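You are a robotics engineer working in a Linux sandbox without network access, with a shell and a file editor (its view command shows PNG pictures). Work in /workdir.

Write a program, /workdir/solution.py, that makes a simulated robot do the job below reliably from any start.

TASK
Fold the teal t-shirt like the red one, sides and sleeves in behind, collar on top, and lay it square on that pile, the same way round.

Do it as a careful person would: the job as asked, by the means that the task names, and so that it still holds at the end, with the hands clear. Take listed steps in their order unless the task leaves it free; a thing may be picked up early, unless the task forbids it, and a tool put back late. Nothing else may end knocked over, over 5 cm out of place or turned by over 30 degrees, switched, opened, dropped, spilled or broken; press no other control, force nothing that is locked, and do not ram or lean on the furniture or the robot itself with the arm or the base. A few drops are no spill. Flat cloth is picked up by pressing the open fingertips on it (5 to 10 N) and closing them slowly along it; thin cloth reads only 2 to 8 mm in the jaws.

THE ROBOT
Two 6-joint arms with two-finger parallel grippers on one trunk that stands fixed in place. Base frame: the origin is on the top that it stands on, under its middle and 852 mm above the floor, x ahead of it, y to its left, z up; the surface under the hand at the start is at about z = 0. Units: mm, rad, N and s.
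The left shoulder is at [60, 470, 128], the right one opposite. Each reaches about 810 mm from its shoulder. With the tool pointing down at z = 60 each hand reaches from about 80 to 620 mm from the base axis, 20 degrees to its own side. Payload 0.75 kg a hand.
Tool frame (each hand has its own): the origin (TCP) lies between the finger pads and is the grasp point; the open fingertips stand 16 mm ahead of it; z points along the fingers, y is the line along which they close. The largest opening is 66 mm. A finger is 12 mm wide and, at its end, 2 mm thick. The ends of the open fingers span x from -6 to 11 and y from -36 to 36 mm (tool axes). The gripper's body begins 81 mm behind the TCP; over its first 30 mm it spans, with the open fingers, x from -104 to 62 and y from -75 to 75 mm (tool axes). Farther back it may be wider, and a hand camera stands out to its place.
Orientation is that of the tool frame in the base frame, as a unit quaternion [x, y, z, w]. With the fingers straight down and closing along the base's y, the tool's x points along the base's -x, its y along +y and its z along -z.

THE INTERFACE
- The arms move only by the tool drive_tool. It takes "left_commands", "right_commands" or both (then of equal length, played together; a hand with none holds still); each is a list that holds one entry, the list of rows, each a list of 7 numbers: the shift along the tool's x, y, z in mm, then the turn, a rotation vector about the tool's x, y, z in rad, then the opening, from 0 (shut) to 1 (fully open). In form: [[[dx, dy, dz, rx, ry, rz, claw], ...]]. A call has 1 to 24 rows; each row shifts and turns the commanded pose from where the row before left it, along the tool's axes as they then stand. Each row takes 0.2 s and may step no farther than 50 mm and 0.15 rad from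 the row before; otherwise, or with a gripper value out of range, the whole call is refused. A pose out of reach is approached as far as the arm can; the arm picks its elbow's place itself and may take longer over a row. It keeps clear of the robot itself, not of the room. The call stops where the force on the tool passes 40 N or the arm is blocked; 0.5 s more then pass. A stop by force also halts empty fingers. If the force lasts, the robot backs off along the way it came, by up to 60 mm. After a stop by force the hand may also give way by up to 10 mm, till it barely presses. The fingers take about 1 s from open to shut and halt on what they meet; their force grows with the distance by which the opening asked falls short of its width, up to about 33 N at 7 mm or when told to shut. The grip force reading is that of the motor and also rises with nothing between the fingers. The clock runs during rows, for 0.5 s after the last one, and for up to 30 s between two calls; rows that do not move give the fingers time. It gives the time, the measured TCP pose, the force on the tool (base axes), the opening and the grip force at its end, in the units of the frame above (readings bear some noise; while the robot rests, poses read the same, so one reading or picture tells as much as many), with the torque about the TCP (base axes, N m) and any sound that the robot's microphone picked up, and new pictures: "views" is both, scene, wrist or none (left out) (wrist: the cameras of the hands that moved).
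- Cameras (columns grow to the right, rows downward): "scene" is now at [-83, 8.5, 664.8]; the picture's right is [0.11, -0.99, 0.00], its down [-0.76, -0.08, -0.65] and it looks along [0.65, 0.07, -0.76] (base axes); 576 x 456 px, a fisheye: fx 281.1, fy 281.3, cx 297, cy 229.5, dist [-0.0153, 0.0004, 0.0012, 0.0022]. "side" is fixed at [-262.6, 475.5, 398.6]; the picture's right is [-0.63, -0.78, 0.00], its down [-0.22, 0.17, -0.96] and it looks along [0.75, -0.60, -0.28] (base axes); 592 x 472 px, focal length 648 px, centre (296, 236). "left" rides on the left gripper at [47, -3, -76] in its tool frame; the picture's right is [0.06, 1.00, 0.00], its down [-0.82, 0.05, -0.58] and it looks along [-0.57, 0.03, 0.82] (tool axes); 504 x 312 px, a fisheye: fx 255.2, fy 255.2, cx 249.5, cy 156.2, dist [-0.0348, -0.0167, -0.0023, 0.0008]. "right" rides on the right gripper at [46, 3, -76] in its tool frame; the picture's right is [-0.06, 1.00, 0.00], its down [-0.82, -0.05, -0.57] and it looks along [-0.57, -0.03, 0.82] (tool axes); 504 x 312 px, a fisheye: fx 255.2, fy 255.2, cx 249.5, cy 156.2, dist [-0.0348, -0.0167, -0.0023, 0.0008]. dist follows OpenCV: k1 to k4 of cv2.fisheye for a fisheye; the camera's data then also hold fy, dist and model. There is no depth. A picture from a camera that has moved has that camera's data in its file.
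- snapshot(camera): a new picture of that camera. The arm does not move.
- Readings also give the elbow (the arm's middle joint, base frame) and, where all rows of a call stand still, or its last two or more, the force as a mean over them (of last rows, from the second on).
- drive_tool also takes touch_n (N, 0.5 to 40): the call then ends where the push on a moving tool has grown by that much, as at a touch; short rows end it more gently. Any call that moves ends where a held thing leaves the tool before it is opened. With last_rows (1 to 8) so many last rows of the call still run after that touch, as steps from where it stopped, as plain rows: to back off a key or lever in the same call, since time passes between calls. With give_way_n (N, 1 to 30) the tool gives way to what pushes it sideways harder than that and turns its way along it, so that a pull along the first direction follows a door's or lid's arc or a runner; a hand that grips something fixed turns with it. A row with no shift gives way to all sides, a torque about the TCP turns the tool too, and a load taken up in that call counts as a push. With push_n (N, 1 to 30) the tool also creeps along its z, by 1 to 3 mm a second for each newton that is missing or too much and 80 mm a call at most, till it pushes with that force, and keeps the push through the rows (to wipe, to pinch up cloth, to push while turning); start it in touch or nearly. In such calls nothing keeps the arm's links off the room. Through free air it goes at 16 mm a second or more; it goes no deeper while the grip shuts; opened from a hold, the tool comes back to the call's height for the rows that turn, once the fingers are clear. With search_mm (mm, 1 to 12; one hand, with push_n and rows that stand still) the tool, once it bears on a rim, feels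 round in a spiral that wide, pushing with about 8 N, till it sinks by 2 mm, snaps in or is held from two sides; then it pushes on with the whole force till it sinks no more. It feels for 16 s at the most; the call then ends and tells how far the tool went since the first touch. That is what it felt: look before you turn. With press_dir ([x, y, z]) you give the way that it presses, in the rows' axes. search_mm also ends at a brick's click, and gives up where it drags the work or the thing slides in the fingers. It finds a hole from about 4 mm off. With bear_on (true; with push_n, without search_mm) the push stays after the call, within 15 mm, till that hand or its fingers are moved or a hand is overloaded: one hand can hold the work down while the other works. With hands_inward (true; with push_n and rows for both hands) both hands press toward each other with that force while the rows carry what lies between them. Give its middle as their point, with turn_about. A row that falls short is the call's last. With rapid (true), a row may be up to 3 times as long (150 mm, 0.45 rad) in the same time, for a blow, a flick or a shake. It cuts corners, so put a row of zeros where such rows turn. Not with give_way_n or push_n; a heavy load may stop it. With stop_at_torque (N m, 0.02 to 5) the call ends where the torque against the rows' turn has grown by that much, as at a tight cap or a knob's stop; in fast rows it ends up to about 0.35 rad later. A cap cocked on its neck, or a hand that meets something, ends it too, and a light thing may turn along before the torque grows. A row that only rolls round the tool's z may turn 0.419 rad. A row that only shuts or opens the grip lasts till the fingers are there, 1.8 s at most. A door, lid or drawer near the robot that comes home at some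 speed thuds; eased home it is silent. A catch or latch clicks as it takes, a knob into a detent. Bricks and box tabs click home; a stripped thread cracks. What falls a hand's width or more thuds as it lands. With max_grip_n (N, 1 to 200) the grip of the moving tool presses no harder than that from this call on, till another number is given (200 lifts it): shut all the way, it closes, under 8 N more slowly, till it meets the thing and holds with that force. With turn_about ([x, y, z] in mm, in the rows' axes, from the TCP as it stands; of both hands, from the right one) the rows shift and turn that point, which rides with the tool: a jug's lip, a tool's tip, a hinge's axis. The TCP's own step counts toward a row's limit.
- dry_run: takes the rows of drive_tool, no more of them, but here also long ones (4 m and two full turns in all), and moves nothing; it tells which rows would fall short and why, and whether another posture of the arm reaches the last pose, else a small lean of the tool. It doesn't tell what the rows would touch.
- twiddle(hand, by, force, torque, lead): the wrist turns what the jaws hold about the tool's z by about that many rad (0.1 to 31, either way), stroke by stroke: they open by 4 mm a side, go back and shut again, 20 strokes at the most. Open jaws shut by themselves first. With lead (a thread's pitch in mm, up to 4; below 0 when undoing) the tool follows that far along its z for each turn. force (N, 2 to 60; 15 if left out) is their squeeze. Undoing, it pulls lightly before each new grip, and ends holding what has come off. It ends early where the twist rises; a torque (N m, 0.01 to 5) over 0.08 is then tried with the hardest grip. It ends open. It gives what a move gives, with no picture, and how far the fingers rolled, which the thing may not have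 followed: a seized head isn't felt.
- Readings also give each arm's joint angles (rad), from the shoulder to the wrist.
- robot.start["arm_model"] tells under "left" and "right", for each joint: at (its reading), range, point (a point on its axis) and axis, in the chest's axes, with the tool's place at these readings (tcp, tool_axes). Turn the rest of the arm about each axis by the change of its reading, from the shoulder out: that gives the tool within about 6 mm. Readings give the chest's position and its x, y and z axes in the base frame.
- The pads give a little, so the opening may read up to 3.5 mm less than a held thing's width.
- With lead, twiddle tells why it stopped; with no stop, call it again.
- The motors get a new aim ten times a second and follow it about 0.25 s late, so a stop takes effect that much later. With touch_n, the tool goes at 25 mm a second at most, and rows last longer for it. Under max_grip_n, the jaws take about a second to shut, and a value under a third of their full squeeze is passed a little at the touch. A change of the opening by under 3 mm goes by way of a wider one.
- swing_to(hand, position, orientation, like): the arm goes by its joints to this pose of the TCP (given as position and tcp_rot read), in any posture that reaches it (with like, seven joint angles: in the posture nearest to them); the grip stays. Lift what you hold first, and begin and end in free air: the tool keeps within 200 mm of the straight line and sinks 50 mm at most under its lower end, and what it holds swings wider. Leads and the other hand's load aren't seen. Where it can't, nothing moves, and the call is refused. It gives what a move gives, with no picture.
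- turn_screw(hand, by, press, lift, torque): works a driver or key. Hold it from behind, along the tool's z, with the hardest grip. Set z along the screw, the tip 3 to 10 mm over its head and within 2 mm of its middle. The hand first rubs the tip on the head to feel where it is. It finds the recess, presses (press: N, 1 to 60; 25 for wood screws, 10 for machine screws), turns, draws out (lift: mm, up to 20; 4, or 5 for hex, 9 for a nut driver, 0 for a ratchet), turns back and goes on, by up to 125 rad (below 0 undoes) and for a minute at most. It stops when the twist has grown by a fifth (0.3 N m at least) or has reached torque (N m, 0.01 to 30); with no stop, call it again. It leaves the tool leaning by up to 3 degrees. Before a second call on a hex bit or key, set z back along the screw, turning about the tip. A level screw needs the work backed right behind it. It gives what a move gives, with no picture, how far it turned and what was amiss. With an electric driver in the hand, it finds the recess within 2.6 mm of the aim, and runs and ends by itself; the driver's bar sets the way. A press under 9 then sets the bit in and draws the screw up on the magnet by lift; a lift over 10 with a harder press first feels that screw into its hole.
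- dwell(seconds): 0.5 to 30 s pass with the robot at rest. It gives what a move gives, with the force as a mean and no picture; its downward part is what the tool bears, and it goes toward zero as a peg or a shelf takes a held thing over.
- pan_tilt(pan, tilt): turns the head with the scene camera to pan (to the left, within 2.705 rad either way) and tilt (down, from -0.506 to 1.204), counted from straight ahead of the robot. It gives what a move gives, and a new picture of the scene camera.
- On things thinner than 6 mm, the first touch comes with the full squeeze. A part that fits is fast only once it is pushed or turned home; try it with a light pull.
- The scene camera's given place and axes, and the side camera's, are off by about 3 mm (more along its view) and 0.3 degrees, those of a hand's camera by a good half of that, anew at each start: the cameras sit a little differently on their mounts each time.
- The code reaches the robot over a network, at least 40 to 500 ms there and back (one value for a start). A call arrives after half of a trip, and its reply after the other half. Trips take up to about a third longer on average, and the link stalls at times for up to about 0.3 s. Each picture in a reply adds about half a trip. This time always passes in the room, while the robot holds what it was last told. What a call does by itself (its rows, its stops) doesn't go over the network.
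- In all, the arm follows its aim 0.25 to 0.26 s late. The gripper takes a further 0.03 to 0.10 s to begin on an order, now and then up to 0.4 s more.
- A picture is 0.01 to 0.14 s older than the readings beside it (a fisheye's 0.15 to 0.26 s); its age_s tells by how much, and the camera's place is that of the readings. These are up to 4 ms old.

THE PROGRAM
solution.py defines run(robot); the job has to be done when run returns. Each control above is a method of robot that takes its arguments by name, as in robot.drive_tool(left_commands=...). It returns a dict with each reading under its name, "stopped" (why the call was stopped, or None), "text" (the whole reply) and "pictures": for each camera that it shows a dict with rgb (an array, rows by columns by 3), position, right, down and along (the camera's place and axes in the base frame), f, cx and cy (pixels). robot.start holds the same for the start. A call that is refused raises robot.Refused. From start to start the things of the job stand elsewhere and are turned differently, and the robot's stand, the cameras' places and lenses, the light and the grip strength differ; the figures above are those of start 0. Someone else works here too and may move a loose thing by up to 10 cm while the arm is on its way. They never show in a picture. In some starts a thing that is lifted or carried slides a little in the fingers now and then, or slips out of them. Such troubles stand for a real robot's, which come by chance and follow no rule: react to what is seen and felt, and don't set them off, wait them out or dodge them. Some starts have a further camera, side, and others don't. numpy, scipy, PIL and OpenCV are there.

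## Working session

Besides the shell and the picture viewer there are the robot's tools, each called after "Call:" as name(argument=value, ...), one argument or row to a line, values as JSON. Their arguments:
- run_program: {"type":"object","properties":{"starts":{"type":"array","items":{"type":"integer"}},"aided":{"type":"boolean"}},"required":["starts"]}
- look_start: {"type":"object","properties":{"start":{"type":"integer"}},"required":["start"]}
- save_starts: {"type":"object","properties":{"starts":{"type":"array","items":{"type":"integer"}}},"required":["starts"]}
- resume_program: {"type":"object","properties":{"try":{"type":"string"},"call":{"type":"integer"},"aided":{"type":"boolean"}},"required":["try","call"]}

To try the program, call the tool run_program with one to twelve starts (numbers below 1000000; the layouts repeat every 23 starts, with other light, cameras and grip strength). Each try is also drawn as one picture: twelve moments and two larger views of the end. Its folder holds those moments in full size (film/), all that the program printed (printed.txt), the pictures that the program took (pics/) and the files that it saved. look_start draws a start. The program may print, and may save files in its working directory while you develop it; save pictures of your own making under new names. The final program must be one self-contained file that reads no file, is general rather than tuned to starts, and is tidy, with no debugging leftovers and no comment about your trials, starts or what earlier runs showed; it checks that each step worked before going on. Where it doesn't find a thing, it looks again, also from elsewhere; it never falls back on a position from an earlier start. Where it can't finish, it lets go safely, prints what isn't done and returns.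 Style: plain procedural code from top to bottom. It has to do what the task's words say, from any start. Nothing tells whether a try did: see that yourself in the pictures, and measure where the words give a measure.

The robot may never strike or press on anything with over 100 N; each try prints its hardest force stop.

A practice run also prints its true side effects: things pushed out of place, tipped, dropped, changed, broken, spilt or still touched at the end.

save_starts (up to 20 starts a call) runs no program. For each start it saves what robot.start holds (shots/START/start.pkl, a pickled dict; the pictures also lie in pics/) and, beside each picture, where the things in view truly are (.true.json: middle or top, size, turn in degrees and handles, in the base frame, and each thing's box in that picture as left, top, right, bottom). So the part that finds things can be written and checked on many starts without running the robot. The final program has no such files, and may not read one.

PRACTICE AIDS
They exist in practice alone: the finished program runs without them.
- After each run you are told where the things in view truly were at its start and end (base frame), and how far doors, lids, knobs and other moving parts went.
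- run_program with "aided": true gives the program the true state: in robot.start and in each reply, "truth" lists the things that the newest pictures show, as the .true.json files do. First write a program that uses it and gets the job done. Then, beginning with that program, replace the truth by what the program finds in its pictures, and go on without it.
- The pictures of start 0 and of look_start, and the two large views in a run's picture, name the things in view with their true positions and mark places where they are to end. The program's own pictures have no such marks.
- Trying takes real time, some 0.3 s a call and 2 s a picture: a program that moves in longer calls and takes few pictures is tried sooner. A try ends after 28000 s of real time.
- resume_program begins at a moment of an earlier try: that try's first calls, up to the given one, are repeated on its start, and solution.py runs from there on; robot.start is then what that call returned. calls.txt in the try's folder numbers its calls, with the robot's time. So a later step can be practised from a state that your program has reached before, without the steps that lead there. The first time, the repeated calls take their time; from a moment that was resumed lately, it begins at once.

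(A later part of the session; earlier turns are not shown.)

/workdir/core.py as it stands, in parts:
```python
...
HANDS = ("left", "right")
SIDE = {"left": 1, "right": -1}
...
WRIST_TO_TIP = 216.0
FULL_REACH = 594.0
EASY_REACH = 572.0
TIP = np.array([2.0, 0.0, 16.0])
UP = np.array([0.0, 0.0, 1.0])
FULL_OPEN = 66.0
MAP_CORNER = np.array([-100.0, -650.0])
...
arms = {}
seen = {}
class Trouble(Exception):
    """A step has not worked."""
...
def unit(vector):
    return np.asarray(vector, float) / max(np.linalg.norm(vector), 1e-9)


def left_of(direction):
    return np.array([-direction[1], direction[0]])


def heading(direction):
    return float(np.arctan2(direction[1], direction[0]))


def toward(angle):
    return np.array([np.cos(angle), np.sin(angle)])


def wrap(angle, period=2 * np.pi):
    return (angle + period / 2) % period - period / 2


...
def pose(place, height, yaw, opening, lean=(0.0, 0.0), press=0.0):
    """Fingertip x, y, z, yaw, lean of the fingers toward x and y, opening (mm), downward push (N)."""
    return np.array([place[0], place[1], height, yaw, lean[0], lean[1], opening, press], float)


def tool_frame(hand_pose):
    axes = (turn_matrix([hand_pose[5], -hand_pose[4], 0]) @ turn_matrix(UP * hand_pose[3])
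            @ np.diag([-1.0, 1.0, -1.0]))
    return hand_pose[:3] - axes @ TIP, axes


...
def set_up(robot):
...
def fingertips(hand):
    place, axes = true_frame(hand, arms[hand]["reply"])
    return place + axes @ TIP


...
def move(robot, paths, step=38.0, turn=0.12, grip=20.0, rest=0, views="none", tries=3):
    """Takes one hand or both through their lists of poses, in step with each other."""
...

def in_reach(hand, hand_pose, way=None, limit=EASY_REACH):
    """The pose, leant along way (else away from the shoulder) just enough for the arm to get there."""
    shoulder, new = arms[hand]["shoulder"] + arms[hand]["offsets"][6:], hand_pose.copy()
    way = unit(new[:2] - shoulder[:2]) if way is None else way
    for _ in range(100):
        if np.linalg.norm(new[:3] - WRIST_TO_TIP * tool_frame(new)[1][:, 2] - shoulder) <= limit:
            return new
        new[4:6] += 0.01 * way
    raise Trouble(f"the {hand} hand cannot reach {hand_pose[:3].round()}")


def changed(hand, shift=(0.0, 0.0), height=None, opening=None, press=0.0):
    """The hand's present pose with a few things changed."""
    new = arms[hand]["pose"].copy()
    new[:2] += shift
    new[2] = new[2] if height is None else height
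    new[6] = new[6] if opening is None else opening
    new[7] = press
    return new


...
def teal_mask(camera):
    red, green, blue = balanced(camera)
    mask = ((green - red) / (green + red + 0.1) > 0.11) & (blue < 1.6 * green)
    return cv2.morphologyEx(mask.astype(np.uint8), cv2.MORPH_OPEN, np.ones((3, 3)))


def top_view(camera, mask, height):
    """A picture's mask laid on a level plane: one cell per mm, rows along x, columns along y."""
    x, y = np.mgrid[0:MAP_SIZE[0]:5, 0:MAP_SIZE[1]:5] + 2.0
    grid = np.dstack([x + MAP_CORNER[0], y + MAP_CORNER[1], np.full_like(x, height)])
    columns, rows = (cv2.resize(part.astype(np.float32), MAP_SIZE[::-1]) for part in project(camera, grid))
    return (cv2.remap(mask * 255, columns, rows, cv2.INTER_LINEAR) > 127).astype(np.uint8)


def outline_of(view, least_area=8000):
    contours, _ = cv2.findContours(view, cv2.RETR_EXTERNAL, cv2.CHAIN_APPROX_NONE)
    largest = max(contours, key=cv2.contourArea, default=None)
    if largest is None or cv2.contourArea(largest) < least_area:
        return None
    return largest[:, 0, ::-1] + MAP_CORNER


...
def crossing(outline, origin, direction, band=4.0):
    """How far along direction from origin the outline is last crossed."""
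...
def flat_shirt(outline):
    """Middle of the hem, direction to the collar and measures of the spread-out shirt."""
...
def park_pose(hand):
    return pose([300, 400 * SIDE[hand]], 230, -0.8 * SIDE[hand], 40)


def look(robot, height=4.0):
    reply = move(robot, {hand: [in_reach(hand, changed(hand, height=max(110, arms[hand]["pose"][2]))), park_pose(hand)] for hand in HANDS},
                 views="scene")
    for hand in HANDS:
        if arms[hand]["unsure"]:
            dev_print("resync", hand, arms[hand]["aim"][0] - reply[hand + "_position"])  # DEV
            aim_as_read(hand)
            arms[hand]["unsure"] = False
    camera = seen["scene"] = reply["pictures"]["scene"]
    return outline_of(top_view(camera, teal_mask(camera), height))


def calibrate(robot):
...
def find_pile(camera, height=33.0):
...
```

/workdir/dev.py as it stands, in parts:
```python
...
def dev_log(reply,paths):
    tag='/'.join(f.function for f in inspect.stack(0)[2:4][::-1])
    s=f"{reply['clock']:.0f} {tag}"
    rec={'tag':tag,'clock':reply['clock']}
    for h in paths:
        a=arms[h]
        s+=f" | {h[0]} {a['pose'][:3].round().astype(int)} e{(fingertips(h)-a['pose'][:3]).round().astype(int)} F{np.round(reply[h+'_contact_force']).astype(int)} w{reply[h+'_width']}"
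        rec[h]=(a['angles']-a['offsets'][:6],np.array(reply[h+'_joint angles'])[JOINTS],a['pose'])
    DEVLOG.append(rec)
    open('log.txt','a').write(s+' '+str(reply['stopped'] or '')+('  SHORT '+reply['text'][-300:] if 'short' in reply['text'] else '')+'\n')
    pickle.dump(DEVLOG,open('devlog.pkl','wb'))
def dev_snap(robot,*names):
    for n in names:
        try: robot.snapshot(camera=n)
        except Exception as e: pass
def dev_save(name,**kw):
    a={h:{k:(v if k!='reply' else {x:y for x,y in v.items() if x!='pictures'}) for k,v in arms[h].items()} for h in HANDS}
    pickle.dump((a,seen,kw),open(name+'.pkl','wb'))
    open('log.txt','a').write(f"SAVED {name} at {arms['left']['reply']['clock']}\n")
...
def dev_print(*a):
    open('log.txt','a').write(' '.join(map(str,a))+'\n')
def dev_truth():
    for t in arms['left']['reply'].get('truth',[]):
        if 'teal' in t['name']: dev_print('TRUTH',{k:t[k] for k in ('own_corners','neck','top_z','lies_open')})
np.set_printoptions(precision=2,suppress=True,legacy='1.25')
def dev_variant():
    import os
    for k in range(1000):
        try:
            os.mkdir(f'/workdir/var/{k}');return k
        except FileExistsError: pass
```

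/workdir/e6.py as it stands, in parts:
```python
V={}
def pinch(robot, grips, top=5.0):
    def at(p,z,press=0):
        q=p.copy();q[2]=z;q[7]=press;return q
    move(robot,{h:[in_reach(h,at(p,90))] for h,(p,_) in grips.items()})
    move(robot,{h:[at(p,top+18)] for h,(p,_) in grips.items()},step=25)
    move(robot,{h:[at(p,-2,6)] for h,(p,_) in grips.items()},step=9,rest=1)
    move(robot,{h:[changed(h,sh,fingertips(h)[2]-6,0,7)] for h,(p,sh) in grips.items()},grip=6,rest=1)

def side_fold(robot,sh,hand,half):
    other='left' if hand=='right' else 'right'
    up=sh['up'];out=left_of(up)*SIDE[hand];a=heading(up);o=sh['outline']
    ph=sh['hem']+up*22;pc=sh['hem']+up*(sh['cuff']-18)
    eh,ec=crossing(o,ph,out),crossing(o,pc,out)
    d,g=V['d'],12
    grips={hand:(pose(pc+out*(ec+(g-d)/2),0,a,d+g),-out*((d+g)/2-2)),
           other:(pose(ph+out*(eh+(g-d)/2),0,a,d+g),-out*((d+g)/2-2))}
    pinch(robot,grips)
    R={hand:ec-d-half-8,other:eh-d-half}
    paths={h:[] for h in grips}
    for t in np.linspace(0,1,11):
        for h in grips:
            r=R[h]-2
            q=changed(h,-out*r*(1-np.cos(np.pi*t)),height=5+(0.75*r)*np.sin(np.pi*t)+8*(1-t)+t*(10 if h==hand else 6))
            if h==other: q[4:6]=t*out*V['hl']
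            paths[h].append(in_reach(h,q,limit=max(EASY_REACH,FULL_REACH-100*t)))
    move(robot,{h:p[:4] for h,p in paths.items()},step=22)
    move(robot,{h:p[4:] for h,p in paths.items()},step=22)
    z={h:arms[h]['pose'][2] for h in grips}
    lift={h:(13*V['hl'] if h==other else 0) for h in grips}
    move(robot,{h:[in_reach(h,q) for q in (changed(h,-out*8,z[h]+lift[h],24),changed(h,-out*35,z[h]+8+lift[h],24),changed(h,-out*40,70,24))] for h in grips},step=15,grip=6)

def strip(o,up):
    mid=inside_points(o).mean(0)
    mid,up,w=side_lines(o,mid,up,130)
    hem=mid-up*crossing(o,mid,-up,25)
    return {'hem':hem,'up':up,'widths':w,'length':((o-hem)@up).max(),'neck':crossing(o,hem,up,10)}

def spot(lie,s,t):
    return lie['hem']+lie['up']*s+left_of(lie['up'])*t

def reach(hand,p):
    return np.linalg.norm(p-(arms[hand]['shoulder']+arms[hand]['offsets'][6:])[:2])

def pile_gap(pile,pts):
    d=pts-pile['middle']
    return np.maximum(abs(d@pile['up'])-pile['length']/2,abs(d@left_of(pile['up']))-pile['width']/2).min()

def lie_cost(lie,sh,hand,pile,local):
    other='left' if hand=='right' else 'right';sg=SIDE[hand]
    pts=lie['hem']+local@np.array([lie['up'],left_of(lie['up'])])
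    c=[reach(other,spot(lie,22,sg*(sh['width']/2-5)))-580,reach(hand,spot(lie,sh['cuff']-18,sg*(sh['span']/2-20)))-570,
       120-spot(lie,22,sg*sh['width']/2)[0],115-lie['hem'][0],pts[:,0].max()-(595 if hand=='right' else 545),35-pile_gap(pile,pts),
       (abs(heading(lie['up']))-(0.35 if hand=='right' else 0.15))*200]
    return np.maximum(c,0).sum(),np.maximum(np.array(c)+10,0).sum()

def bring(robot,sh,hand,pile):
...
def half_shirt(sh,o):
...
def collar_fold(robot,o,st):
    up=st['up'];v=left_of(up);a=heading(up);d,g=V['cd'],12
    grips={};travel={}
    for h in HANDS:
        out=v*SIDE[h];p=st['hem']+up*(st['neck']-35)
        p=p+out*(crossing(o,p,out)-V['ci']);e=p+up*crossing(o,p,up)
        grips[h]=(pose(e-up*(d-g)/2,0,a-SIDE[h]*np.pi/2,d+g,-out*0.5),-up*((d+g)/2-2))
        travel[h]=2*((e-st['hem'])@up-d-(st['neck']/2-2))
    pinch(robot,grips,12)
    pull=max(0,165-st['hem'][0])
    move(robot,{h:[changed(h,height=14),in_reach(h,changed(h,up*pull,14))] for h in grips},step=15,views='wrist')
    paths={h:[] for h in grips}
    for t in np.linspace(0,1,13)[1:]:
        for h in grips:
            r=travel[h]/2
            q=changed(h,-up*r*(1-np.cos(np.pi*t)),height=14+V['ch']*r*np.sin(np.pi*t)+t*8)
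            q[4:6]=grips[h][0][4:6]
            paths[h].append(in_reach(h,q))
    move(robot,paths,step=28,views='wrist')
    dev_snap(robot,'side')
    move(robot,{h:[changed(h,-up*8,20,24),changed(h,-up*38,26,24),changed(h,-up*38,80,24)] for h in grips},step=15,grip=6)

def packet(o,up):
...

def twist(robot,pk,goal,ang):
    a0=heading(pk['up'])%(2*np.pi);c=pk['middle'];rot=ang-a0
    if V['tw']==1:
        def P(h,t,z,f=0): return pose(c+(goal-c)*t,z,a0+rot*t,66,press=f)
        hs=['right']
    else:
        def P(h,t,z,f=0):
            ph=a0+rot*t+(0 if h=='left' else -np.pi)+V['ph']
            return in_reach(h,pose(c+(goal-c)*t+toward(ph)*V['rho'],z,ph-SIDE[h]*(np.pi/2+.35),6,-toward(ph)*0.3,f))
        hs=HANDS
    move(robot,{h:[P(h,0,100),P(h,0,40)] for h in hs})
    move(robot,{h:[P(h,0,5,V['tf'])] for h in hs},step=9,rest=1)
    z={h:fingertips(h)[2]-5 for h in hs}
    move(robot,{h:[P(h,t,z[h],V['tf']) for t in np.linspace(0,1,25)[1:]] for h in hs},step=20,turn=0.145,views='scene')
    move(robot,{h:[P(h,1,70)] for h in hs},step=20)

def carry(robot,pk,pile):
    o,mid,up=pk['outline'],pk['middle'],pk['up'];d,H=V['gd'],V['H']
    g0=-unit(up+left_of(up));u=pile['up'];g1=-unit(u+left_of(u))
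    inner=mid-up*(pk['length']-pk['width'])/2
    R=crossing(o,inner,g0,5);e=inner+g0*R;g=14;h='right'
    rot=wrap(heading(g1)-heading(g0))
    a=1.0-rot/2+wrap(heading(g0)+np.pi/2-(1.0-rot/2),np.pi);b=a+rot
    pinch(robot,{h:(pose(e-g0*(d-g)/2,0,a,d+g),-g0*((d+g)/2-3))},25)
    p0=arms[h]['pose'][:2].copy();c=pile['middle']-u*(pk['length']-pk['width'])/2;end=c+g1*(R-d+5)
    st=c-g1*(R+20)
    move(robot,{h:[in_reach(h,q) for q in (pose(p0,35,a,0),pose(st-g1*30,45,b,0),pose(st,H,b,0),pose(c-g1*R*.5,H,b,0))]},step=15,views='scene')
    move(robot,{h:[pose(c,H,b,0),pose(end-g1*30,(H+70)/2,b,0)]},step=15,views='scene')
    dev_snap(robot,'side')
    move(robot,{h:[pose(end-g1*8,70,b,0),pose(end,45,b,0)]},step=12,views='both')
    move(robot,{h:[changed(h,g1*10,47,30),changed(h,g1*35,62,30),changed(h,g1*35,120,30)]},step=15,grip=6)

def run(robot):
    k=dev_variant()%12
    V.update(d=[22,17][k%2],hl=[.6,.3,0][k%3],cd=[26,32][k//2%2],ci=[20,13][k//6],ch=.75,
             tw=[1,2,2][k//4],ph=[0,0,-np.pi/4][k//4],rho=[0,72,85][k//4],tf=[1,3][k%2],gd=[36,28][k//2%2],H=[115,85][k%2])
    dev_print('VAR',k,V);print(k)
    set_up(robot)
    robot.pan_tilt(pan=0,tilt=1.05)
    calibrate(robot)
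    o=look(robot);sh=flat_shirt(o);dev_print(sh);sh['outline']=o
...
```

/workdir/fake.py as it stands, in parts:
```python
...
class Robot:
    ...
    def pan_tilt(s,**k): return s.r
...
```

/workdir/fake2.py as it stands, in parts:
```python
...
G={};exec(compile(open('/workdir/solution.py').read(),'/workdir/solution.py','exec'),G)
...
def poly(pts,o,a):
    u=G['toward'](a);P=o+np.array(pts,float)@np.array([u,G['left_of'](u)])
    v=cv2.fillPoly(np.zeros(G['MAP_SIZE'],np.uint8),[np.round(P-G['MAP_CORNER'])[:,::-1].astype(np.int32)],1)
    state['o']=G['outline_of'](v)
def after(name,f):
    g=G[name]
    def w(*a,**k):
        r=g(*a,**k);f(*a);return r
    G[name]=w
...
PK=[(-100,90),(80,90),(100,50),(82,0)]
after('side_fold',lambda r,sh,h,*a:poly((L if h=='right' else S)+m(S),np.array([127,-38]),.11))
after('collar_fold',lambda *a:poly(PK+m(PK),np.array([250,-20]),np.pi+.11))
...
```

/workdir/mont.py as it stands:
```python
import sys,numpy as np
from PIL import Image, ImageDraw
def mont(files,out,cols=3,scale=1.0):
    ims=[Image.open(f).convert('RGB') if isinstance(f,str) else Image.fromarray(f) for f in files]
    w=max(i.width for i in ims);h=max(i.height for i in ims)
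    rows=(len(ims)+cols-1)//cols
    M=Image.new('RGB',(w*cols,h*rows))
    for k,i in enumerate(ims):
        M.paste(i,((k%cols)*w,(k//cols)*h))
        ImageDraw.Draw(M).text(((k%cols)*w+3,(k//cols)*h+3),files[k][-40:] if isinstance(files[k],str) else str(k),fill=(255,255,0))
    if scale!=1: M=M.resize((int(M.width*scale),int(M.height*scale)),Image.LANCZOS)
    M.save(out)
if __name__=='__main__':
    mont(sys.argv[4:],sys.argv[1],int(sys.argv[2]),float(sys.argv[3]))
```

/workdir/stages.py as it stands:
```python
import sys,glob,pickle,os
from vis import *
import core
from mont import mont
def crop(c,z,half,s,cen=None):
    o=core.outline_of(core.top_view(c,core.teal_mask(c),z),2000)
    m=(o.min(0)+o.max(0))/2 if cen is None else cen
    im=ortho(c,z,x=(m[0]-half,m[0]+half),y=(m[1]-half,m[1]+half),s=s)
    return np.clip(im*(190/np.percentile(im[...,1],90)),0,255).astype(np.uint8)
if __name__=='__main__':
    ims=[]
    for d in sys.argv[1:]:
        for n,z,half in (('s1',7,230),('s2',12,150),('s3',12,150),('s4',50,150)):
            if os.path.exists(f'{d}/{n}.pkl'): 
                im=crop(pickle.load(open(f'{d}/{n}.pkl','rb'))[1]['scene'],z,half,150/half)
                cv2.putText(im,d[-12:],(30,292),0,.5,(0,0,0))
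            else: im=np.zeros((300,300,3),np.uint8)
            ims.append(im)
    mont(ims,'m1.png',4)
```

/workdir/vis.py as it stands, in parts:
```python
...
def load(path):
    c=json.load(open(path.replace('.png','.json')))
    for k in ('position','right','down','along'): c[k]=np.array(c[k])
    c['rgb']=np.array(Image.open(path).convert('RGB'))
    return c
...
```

View /workdir/m1.png

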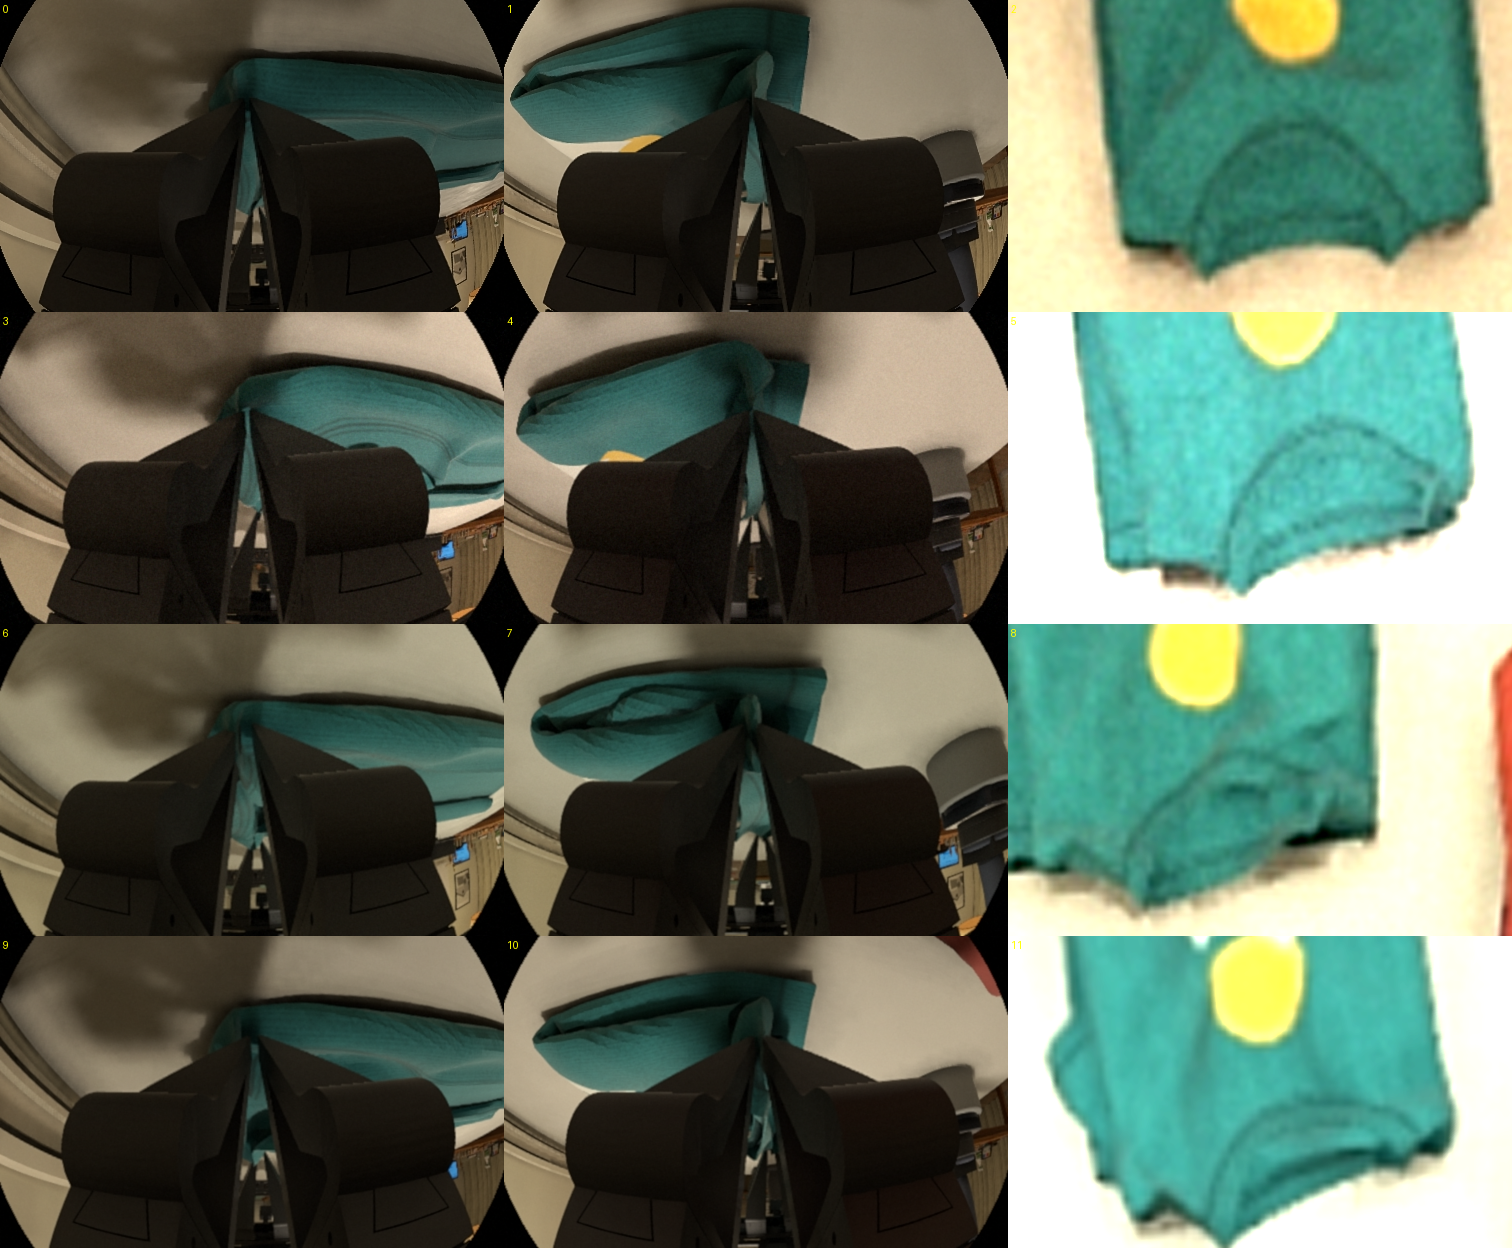

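```bash
cd /workdir && python3 - <<'E'
import glob,pickle,json,numpy as np
from mont import mont
for s in range(23):
    t=json.load(open(glob.glob(f'shots/{s}/pics/*scene.true.json')[0]))
    t=t if isinstance(t,list) else t.get('things',t)
    r=[x for x in t if 'red' in x['name']][0]
    c=np.array(r['middle'][:2]);a=np.radians([v for k,v in r.items() if 'turn' in k or 'yaw' in k][0]+90)
    u=np.array([np.cos(a),np.sin(a)]);v=np.array([-u[1],u[0]]);S=np.array([60,-470])
    f=lambda p:(int(np.linalg.norm(p-S)),int(np.degrees(np.arctan2(*(p-S)[::-1]))))
    print(s,c,int(np.degrees(a)),'corner',f(c-80*u-72*v),'side',f(c-72*v),'fold',f(c-80*u))
fs=[sorted(glob.glob(f'runs/008_start{s}/pics/*_side.png')) for s in (7,17,20,0)]
fs=[f[-2] for f in fs if f][:2]+[sorted(glob.glob(f'runs/008_start{s}/pics/*_scene.png'))[-1] for s in (20,8)]
mont(fs,'m1.png',2)
E
```

```text
Traceback (most recent call last):
  File "<stdin>", line 7, in <module>
KeyError: 'middle'
```

View /workdir/m1.png

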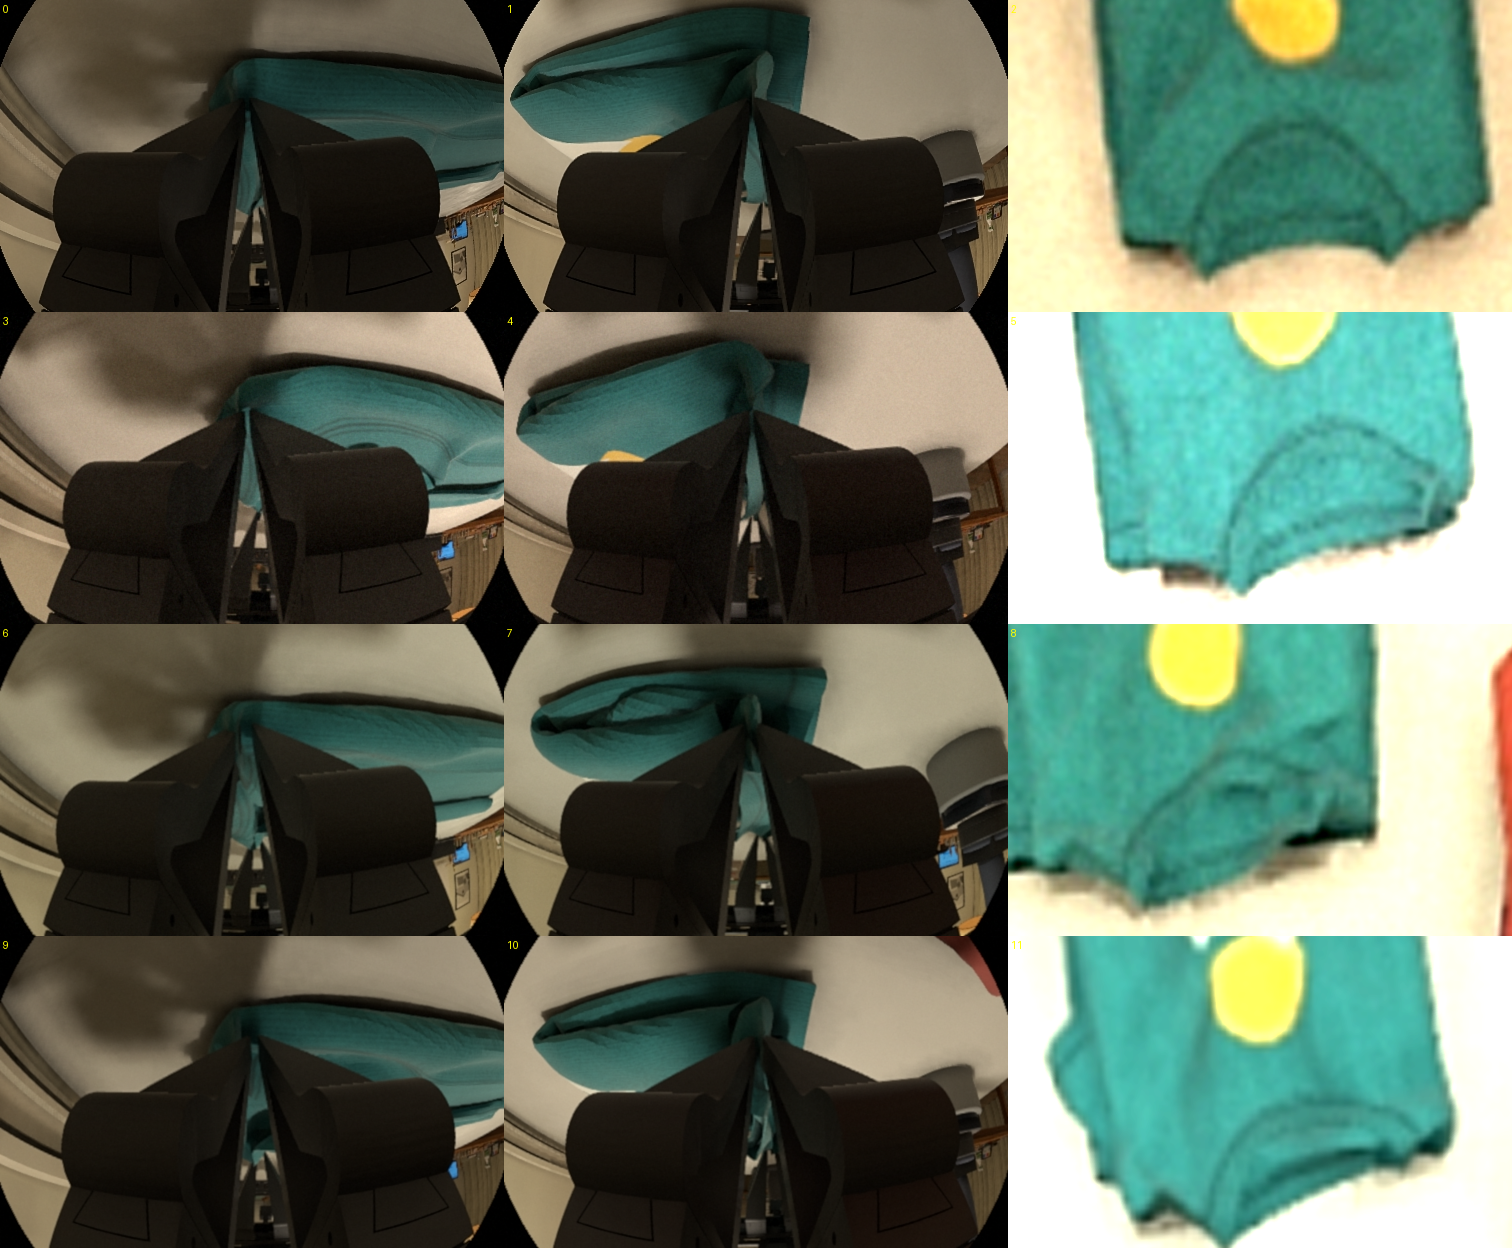

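```bash
cd /workdir && python3 - <<'E'
import glob,pickle,json,numpy as np
from mont import mont
for s in range(23):
    t=json.load(open(glob.glob(f'shots/{s}/pics/*scene.true.json')[0]))
    t=t if isinstance(t,list) else t.get('things',t)
    r=[x for x in t if 'folded red' in x['name']][0]
    if s==0: print(r)
    c=np.array([v for k,v in r.items() if isinstance(v,list) and len(v)==3][0][:2]);a=np.radians([v for k,v in r.items() if 'turn' in k or 'yaw' in k][0]+90)
    u=np.array([np.cos(a),np.sin(a)]);v=np.array([-u[1],u[0]]);S=np.array([60,-470])
    f=lambda p:(int(np.linalg.norm(p-S)),int(np.degrees(np.arctan2(*(p-S)[::-1]))))
    print(s,c,int(np.degrees(a)),'corner',f(c-80*u-72*v),'side',f(c-72*v),'fold',f(c-80*u))
fs=[sorted(glob.glob(f'runs/008_start{s}/pics/*_side.png')) for s in (7,17,20,0)]
fs=[f[-2] for f in fs if f][:2]+[sorted(glob.glob(f'runs/008_start{s}/pics/*_scene.png'))[-1] for s in (20,8)]
mont(fs,'m1.png',2)
E
```

```text
{'name': 'folded red t-shirt', 'centre': [209.0, -267.0, 30.0], 'size': [180.0, 199.0, 20.0], 'yaw': -91.0, 'tilt': 0, 'foot_top_z': [20.0, 41.0], 'box': [378, 277, 455, 354]}
0 [ 209. -267.] -1 corner (148, 62) side (197, 41) fold (215, 71)
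1 [ 156. -251.] 4 corner (143, 81) side (178, 55) fold (214, 85)
2 [ 270. -354.] 8 corner (144, 13) side (224, 11) fold (167, 38)
3 [ 286. -288.] -23 corner (192, 49) side (229, 30) fold (262, 54)
4 [ 352. -395.] 36 corner (271, -6) side (334, 2) fold (228, 7)
5 [ 275. -298.] 34 corner (200, 19) side (278, 23) fold (195, 40)
6 [ 260. -328.] 36 corner (181, 11) side (256, 19) fold (165, 35)
7 [ 290. -359.] 12 corner (168, 8) side (248, 9) fold (178, 31)
8 [ 158. -220.] 7 corner (170, 80) side (208, 59) fold (240, 85)
9 [ 229. -262.] -3 corner (164, 58) side (214, 39) fold (230, 67)
10 [ 151. -238.] -21 corner (193, 92) side (177, 68) fold (261, 86)
11 [ 186. -215.] -1 corner (189, 76) side (221, 55) fold (260, 79)
12 [ 159. -245.] -10 corner (168, 87) side (176, 60) fold (239, 85)
13 [ 169. -253.] 4 corner (143, 76) side (184, 51) fold (213, 82)
14 [ 135. -236.] -3 corner (166, 92) side (177, 66) fold (238, 91)
15 [ 195. -242.] -16 corner (184, 78) side (196, 54) fold (256, 76)
16 [ 372. -355.] 36 corner (289, 1) side (358, 9) fold (256, 15)
17 [ 359. -322.] 19 corner (252, 12) side (332, 13) fold (254, 28)
18 [ 256. -281.] 10 corner (166, 38) side (239, 29) fold (210, 56)
19 [ 204. -285.] -22 corner (154, 73) side (166, 45) fold (226, 72)
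20 [ 272. -400.] -11 corner (120, 6) side (198, 0) fold (158, 32)
21 [ 118. -238.] -9 corner (176, 100) side (167, 73) fold (245, 94)
22 [ 253. -286.] 29 corner (179, 27) side (259, 27) fold (189, 49)
```

View /workdir/m1.png

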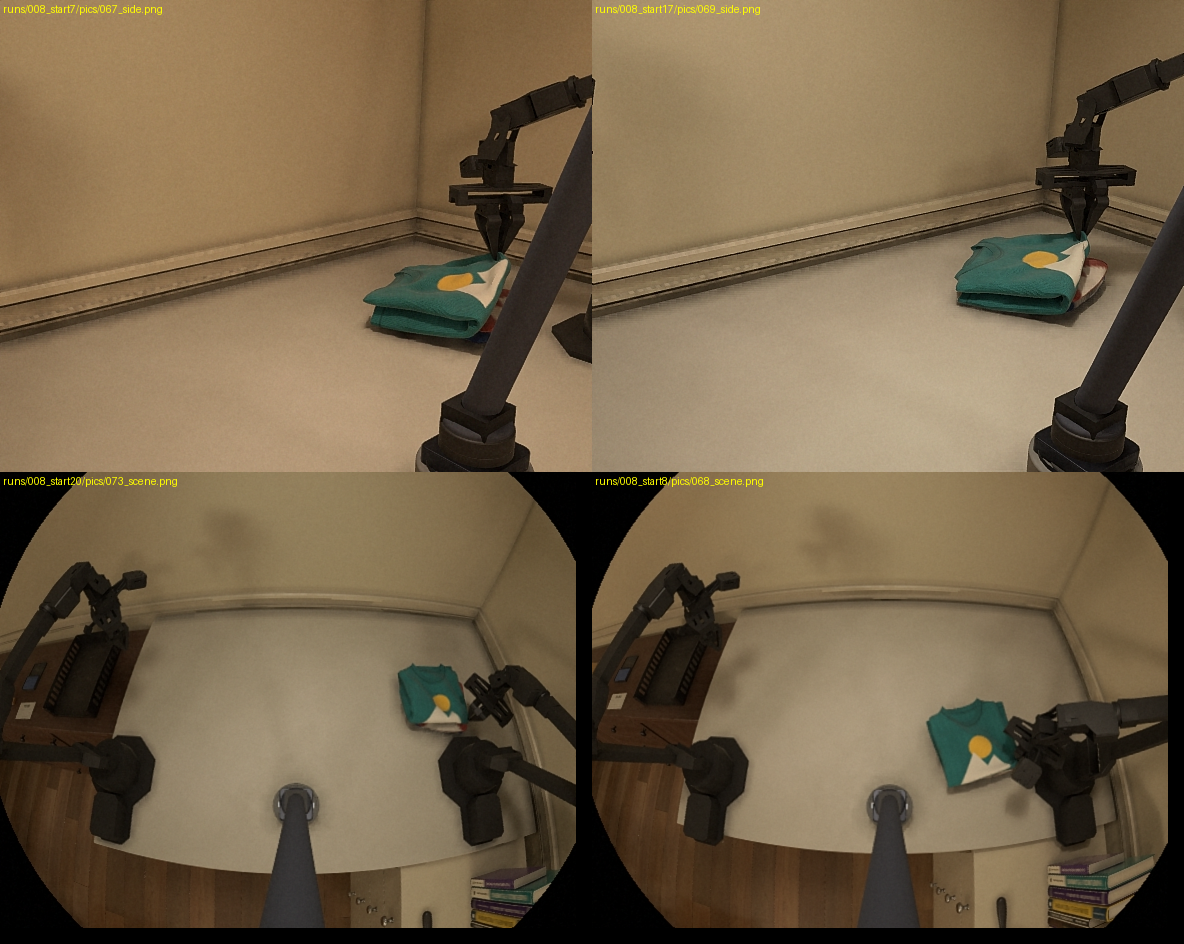

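```bash
cd /workdir && python3 - <<'E'
s=open('core.py').read()
a=s.index('def in_reach');b=s.index('def changed')
s=s[:a]+'''def in_reach(hand, hand_pose, way=None, limit=EASY_REACH):
    """The pose, leant just enough that the arm neither stretches too far nor swings its elbow out behind."""
    shoulder, new = arms[hand]["shoulder"] + arms[hand]["offsets"][6:], hand_pose.copy()
    outward = unit(new[:2] - shoulder[:2])
    for _ in range(100):
        wrist = new[:3] - WRIST_TO_TIP * tool_frame(new)[1][:, 2] - shoulder
        distance = np.linalg.norm(wrist)
        if distance > limit:
            new[4:6] += 0.01 * (outward if way is None else way)
        elif np.arcsin(wrist[2] / distance) + np.arccos(distance / (2 * LINK)) > STEEPEST_UPPER_ARM:
            new[4:6] -= 0.01 * outward
        else:
            return new
    raise Trouble(f"the {hand} hand cannot reach {hand_pose[:3].round()}")


'''+s[b:]
s=s.replace("EASY_REACH = 572.0\n","EASY_REACH = 572.0\nLINK = 303.0\nSTEEPEST_UPPER_ARM = 1.75\n")
s=s.replace("def look(robot, height=4.0):","def look(robot, low=4.0, high=4.0):")
s=s.replace("    return outline_of(top_view(camera, teal_mask(camera), height))","    return outline_of(top_view(camera, teal_mask(camera), low) & top_view(camera, teal_mask(camera), high))")
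s=s.replace("pose([300, 400 * SIDE[hand]], 230,","pose([320, 410 * SIDE[hand]], 230,")
open('core.py','w').write(s)
d=open('dev.py').read().replace("{k:t[k] for k in ('own_corners','neck','top_z','lies_open')}","t").replace("('  SHORT '+reply['text'][-300:] if 'short' in reply['text'] else '')","''.join(l for l in reply['text'].split('\\n') if 'short' in l or 'leant' in l)")
open('dev.py','w').write(d)

e=open('e6.py').read()
def rep(name,nxt,new):
    global e
    a=e.index('def '+name);b=e.index('def '+nxt) if nxt else len(e);e=e[:a]+new+'\n'+e[b:]
rep('side_fold','strip','''def edge_grip(e,out,yaw,d,g,tilt,lean=0):
    return (pose(e+out*(g-d)/2,0,yaw,d+g,lean-out*tilt),-out*((d+g)/2-2))

def side_fold(robot,sh,hand,half,parts):
    up=sh['up'];out=left_of(up)*SIDE[hand];a=heading(up);o=sh['outline'];d=22
    grips={};R={}
    for h,part in parts.items():
        p=sh['hem']+up*(22 if part=='hem' else sh['cuff']-18);e=crossing(o,p,out)
        grips[h]=edge_grip(p+out*e,out,a,d,12,V['tilt']);R[h]=e-d-half-(2 if part=='hem' else 10)
    pinch(robot,grips)
    paths={h:[] for h in grips}
    for t in np.linspace(0,1,11):
        for h in grips:
            r=R[h]
            q=changed(h,-out*r*(1-np.cos(np.pi*t)),height=5+(0.75*r)*np.sin(np.pi*t)+8*(1-t)+t*(6 if parts[h]=='hem' else 10))
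            q[4:6]=(1-t)*q[4:6]+t*out*(V['hl'] if parts[h]=='hem' else 0)
            paths[h].append(in_reach(h,q,limit=max(EASY_REACH,FULL_REACH-100*t)))
    move(robot,paths,step=22)
    z={h:arms[h]['pose'][2] for h in grips}
    lift={h:(13*V['hl'] if parts[h]=='hem' else 0) for h in grips}
    move(robot,{h:[in_reach(h,q) for q in (changed(h,-out*8,z[h]+lift[h],24),changed(h,-out*35,z[h]+8+lift[h],24),changed(h,-out*40,70,24))] for h in grips},step=15,grip=6)
''')
e=e.replace("    return np.maximum(c,0).sum(),","""    if V['seq']:
        c=[130-lie['hem'][0],120-pts[:,0].min(),pts[:,0].max()-550,35-pile_gap(pile,pts),abs(spot(lie,390,0)[1])-55,abs(lie['hem'][1])-70,(abs(heading(lie['up']))-.2)*200]
    return np.maximum(c,0).sum(),""")
e=e.replace("sg*(sh['width']/2-5)))-580","sg*(sh['width']/2-5)))-570").replace("35-pile_gap(pile,pts),\n","(35 if hand=='right' else 12)-pile_gap(pile,pts),\n")
e=e.replace("grips[h]=(pose(e-up*(d-g)/2,0,a-SIDE[h]*np.pi/2,d+g,-out*0.5),-up*((d+g)/2-2))","q,sf=edge_grip(e,up,a-SIDE[h]*np.pi/2,d,g,V['ct'],-out*0.5);grips[h]=(in_reach(h,q,-out,580),sf)")
e=e.replace("q[4:6]=grips[h][0][4:6]","q[4:6]=-v*SIDE[h]*0.5+up*t*V['cl']").replace("""            paths[h].append(in_reach(h,q))
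    move(robot,paths,step=28""","""            paths[h].append(in_reach(h,q))
    move(robot,paths,step=28""")
rep('twist','','''def twist(robot,pk,goal,ang):
    a0=heading(pk['up'])%(2*np.pi);c=pk['middle'];rot=ang-a0
    def P(t,z,f=0): return pose(c+(goal-c)*t,z,a0+rot*t,66,press=f)
    h='right'
    move(robot,{h:[P(0,100),P(0,40)]})
    move(robot,{h:[P(0,5,V['tf'])]},step=9,rest=1)
    z=fingertips(h)[2]-5
    move(robot,{h:[P(t,z,V['tf']) for t in np.linspace(0,1,25)[1:]]},step=20,turn=0.145)
    move(robot,{h:[P(1,70)]},step=20)

def ramp(pile):
    a=heading(pile['up'])+np.pi/4
    for b in sorted(np.arange(-.6,1,.05),key=abs):
        c=pile['middle']+285*toward(a+b)
        if reach('right',c)<550 and 250<c[0]<455: return c,heading(pile['up'])+1.8*b
    raise Trouble('no room')

def carry(robot,pk,pile):
    o,mid,up=pk['outline'],pk['middle'],pk['up'];d,H=V['gd'],105
    dg=np.arctan2(pk['width'],pk['length']);g0=-toward(heading(up)+dg);g1=-toward(heading(pile['up'])+dg)
    R=crossing(o,mid,g0,5);e=mid+g0*R;h='right'
    rot=wrap(heading(g1)-heading(g0))
    a=1.0-rot/2+wrap(heading(g0)+np.pi/2-(1.0-rot/2),np.pi)
    pinch(robot,{h:edge_grip(e,g0,a,d,14,V['gt'])},25)
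    back=50;L=R-d+back
    A0=mid-g0*back;A1=pile['middle']-g1*back;D=np.linalg.norm(A1-A0)
    from scipy.interpolate import CubicHermiteSpline
    sp=CubicHermiteSpline([0,1],[A0,A1],[g0*D*.9,g1*D*1.1]);path=[changed(h,height=30)]
    for t in np.linspace(0,1,21)[1:]:
        g=unit(sp(t,1));z=np.interp(t*D,[0,40,D-90,D],[60,H,H,62])
        path.append(in_reach(h,pose(sp(t)+g*L,z,a+wrap(heading(g)-heading(g0)),0)))
    move(robot,{h:path[:12]},step=20,views='scene')
    move(robot,{h:path[12:]},step=20,rest=1,views='scene')
    move(robot,{h:[changed(h,g1*3,54),changed(h,g1*12,54,28),changed(h,g1*28,66,28),changed(h,g1*15,120,28)]},step=15,grip=6)

def run(robot):
    k=dev_variant()%12
    V.update(seq=k%3,tilt=[.05,.1][k//3%2],hl=[.4,0][k//6],cd=[26,32][k//2%2],ci=[20,28][k%2],ch=.75,ct=[.12,.2][k//4%2],cl=[0,.25][k//6],
             tf=[1,3][k%2],gd=[36,30][k//2%2],gt=[.15,.25][k//6])
    dev_print('VAR',k,V);print(k)
    set_up(robot)
    robot.pan_tilt(pan=0,tilt=1.05)
    calibrate(robot)
    o=look(robot);sh=flat_shirt(o);dev_print(sh);sh['outline']=o
    pile=find_pile(seen['scene'])
    if bring(robot,sh,'right',pile):
        o=look(robot);sh=flat_shirt(o);dev_print(sh);sh['outline']=o
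    for hand,other in (HANDS[::-1],HANDS):
        if V['seq']==0:
            if hand=='left' and bring(robot,sh,'left',pile): sh=half_shirt(sh,look(robot))
            side_fold(robot,sh,hand,90,{hand:'cuff',other:'hem'})
        else:
            first,second=[('cuff','hem'),('hem','cuff')][V['seq']-1]
            side_fold(robot,sh,hand,90,{hand:first})
            sh['outline']=look(robot);dev_save('s0',sh=sh)
            side_fold(robot,sh,hand,90,{hand:second})
        if hand=='right': sh=half_shirt(sh,look(robot));dev_truth()
    o=look(robot,4,10);dev_truth()
    st=strip(o,sh['up']);dev_print(st)
    dev_save('s1',sh=sh)
    collar_fold(robot,o,st)
    pk=packet(look(robot,5,18),-st['up']);dev_truth();dev_snap(robot,'side')
    dev_save('s2',sh=sh)
    goal,ang=ramp(find_pile(seen['scene']));dev_print('ramp',goal,toward(ang))
    twist(robot,pk,goal,ang)
    pk=packet(look(robot,5,18),toward(ang));dev_truth();dev_snap(robot,'side')
    dev_save('s3',sh=sh)
    pile=find_pile(seen['scene']);dev_print('pile',pile['middle'],pile['up'])
    carry(robot,pk,pile)
    pk=packet(look(robot,46,59),pile['up']);dev_truth();dev_snap(robot,'side','right')
    dev_save('s4',sh=sh)
''')
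open('e7.py','w').write(e)
t=open('stages.py').read().replace("(('s1',7,230),","(('s0',5,250),('s1',7,230),").replace("'m1.png',4)","'m1.png',5)")
open('stages.py','w').write(t)
f=open('fake2.py').read().replace("after('side_fold',lambda r,sh,h,*a:poly(","after('side_fold',lambda r,sh,h,hf,p:(len(p)==2 or list(p.values())[0]==['','hem','cuff'][G['V']['seq']]) and poly(")
open('fake2.py','w').write(f)
E
cat core.py dev.py e7.py > solution.py; rm -rf var; mkdir var; for i in 1 2 3 4 21 6 19 8 11 16 17 20; do python3 fake2.py $i 2>&1 | tail -3 | cut -c1-200 | tr '\n' ' '; echo; done; rm -rf var; mkdir var
```

```text
0 time 142.89999999999995 
1 time 176.89999999999998 
2 time 178.1 
3 time 151.99999999999997 
4 time 172.89999999999995 
5 time 173.79999999999998 
6 time 141.49999999999997 
7 time 177.0 
8 time 180.0 
9 time 151.79999999999995 
10 time 174.50000000000003 
11 time 174.5 
```

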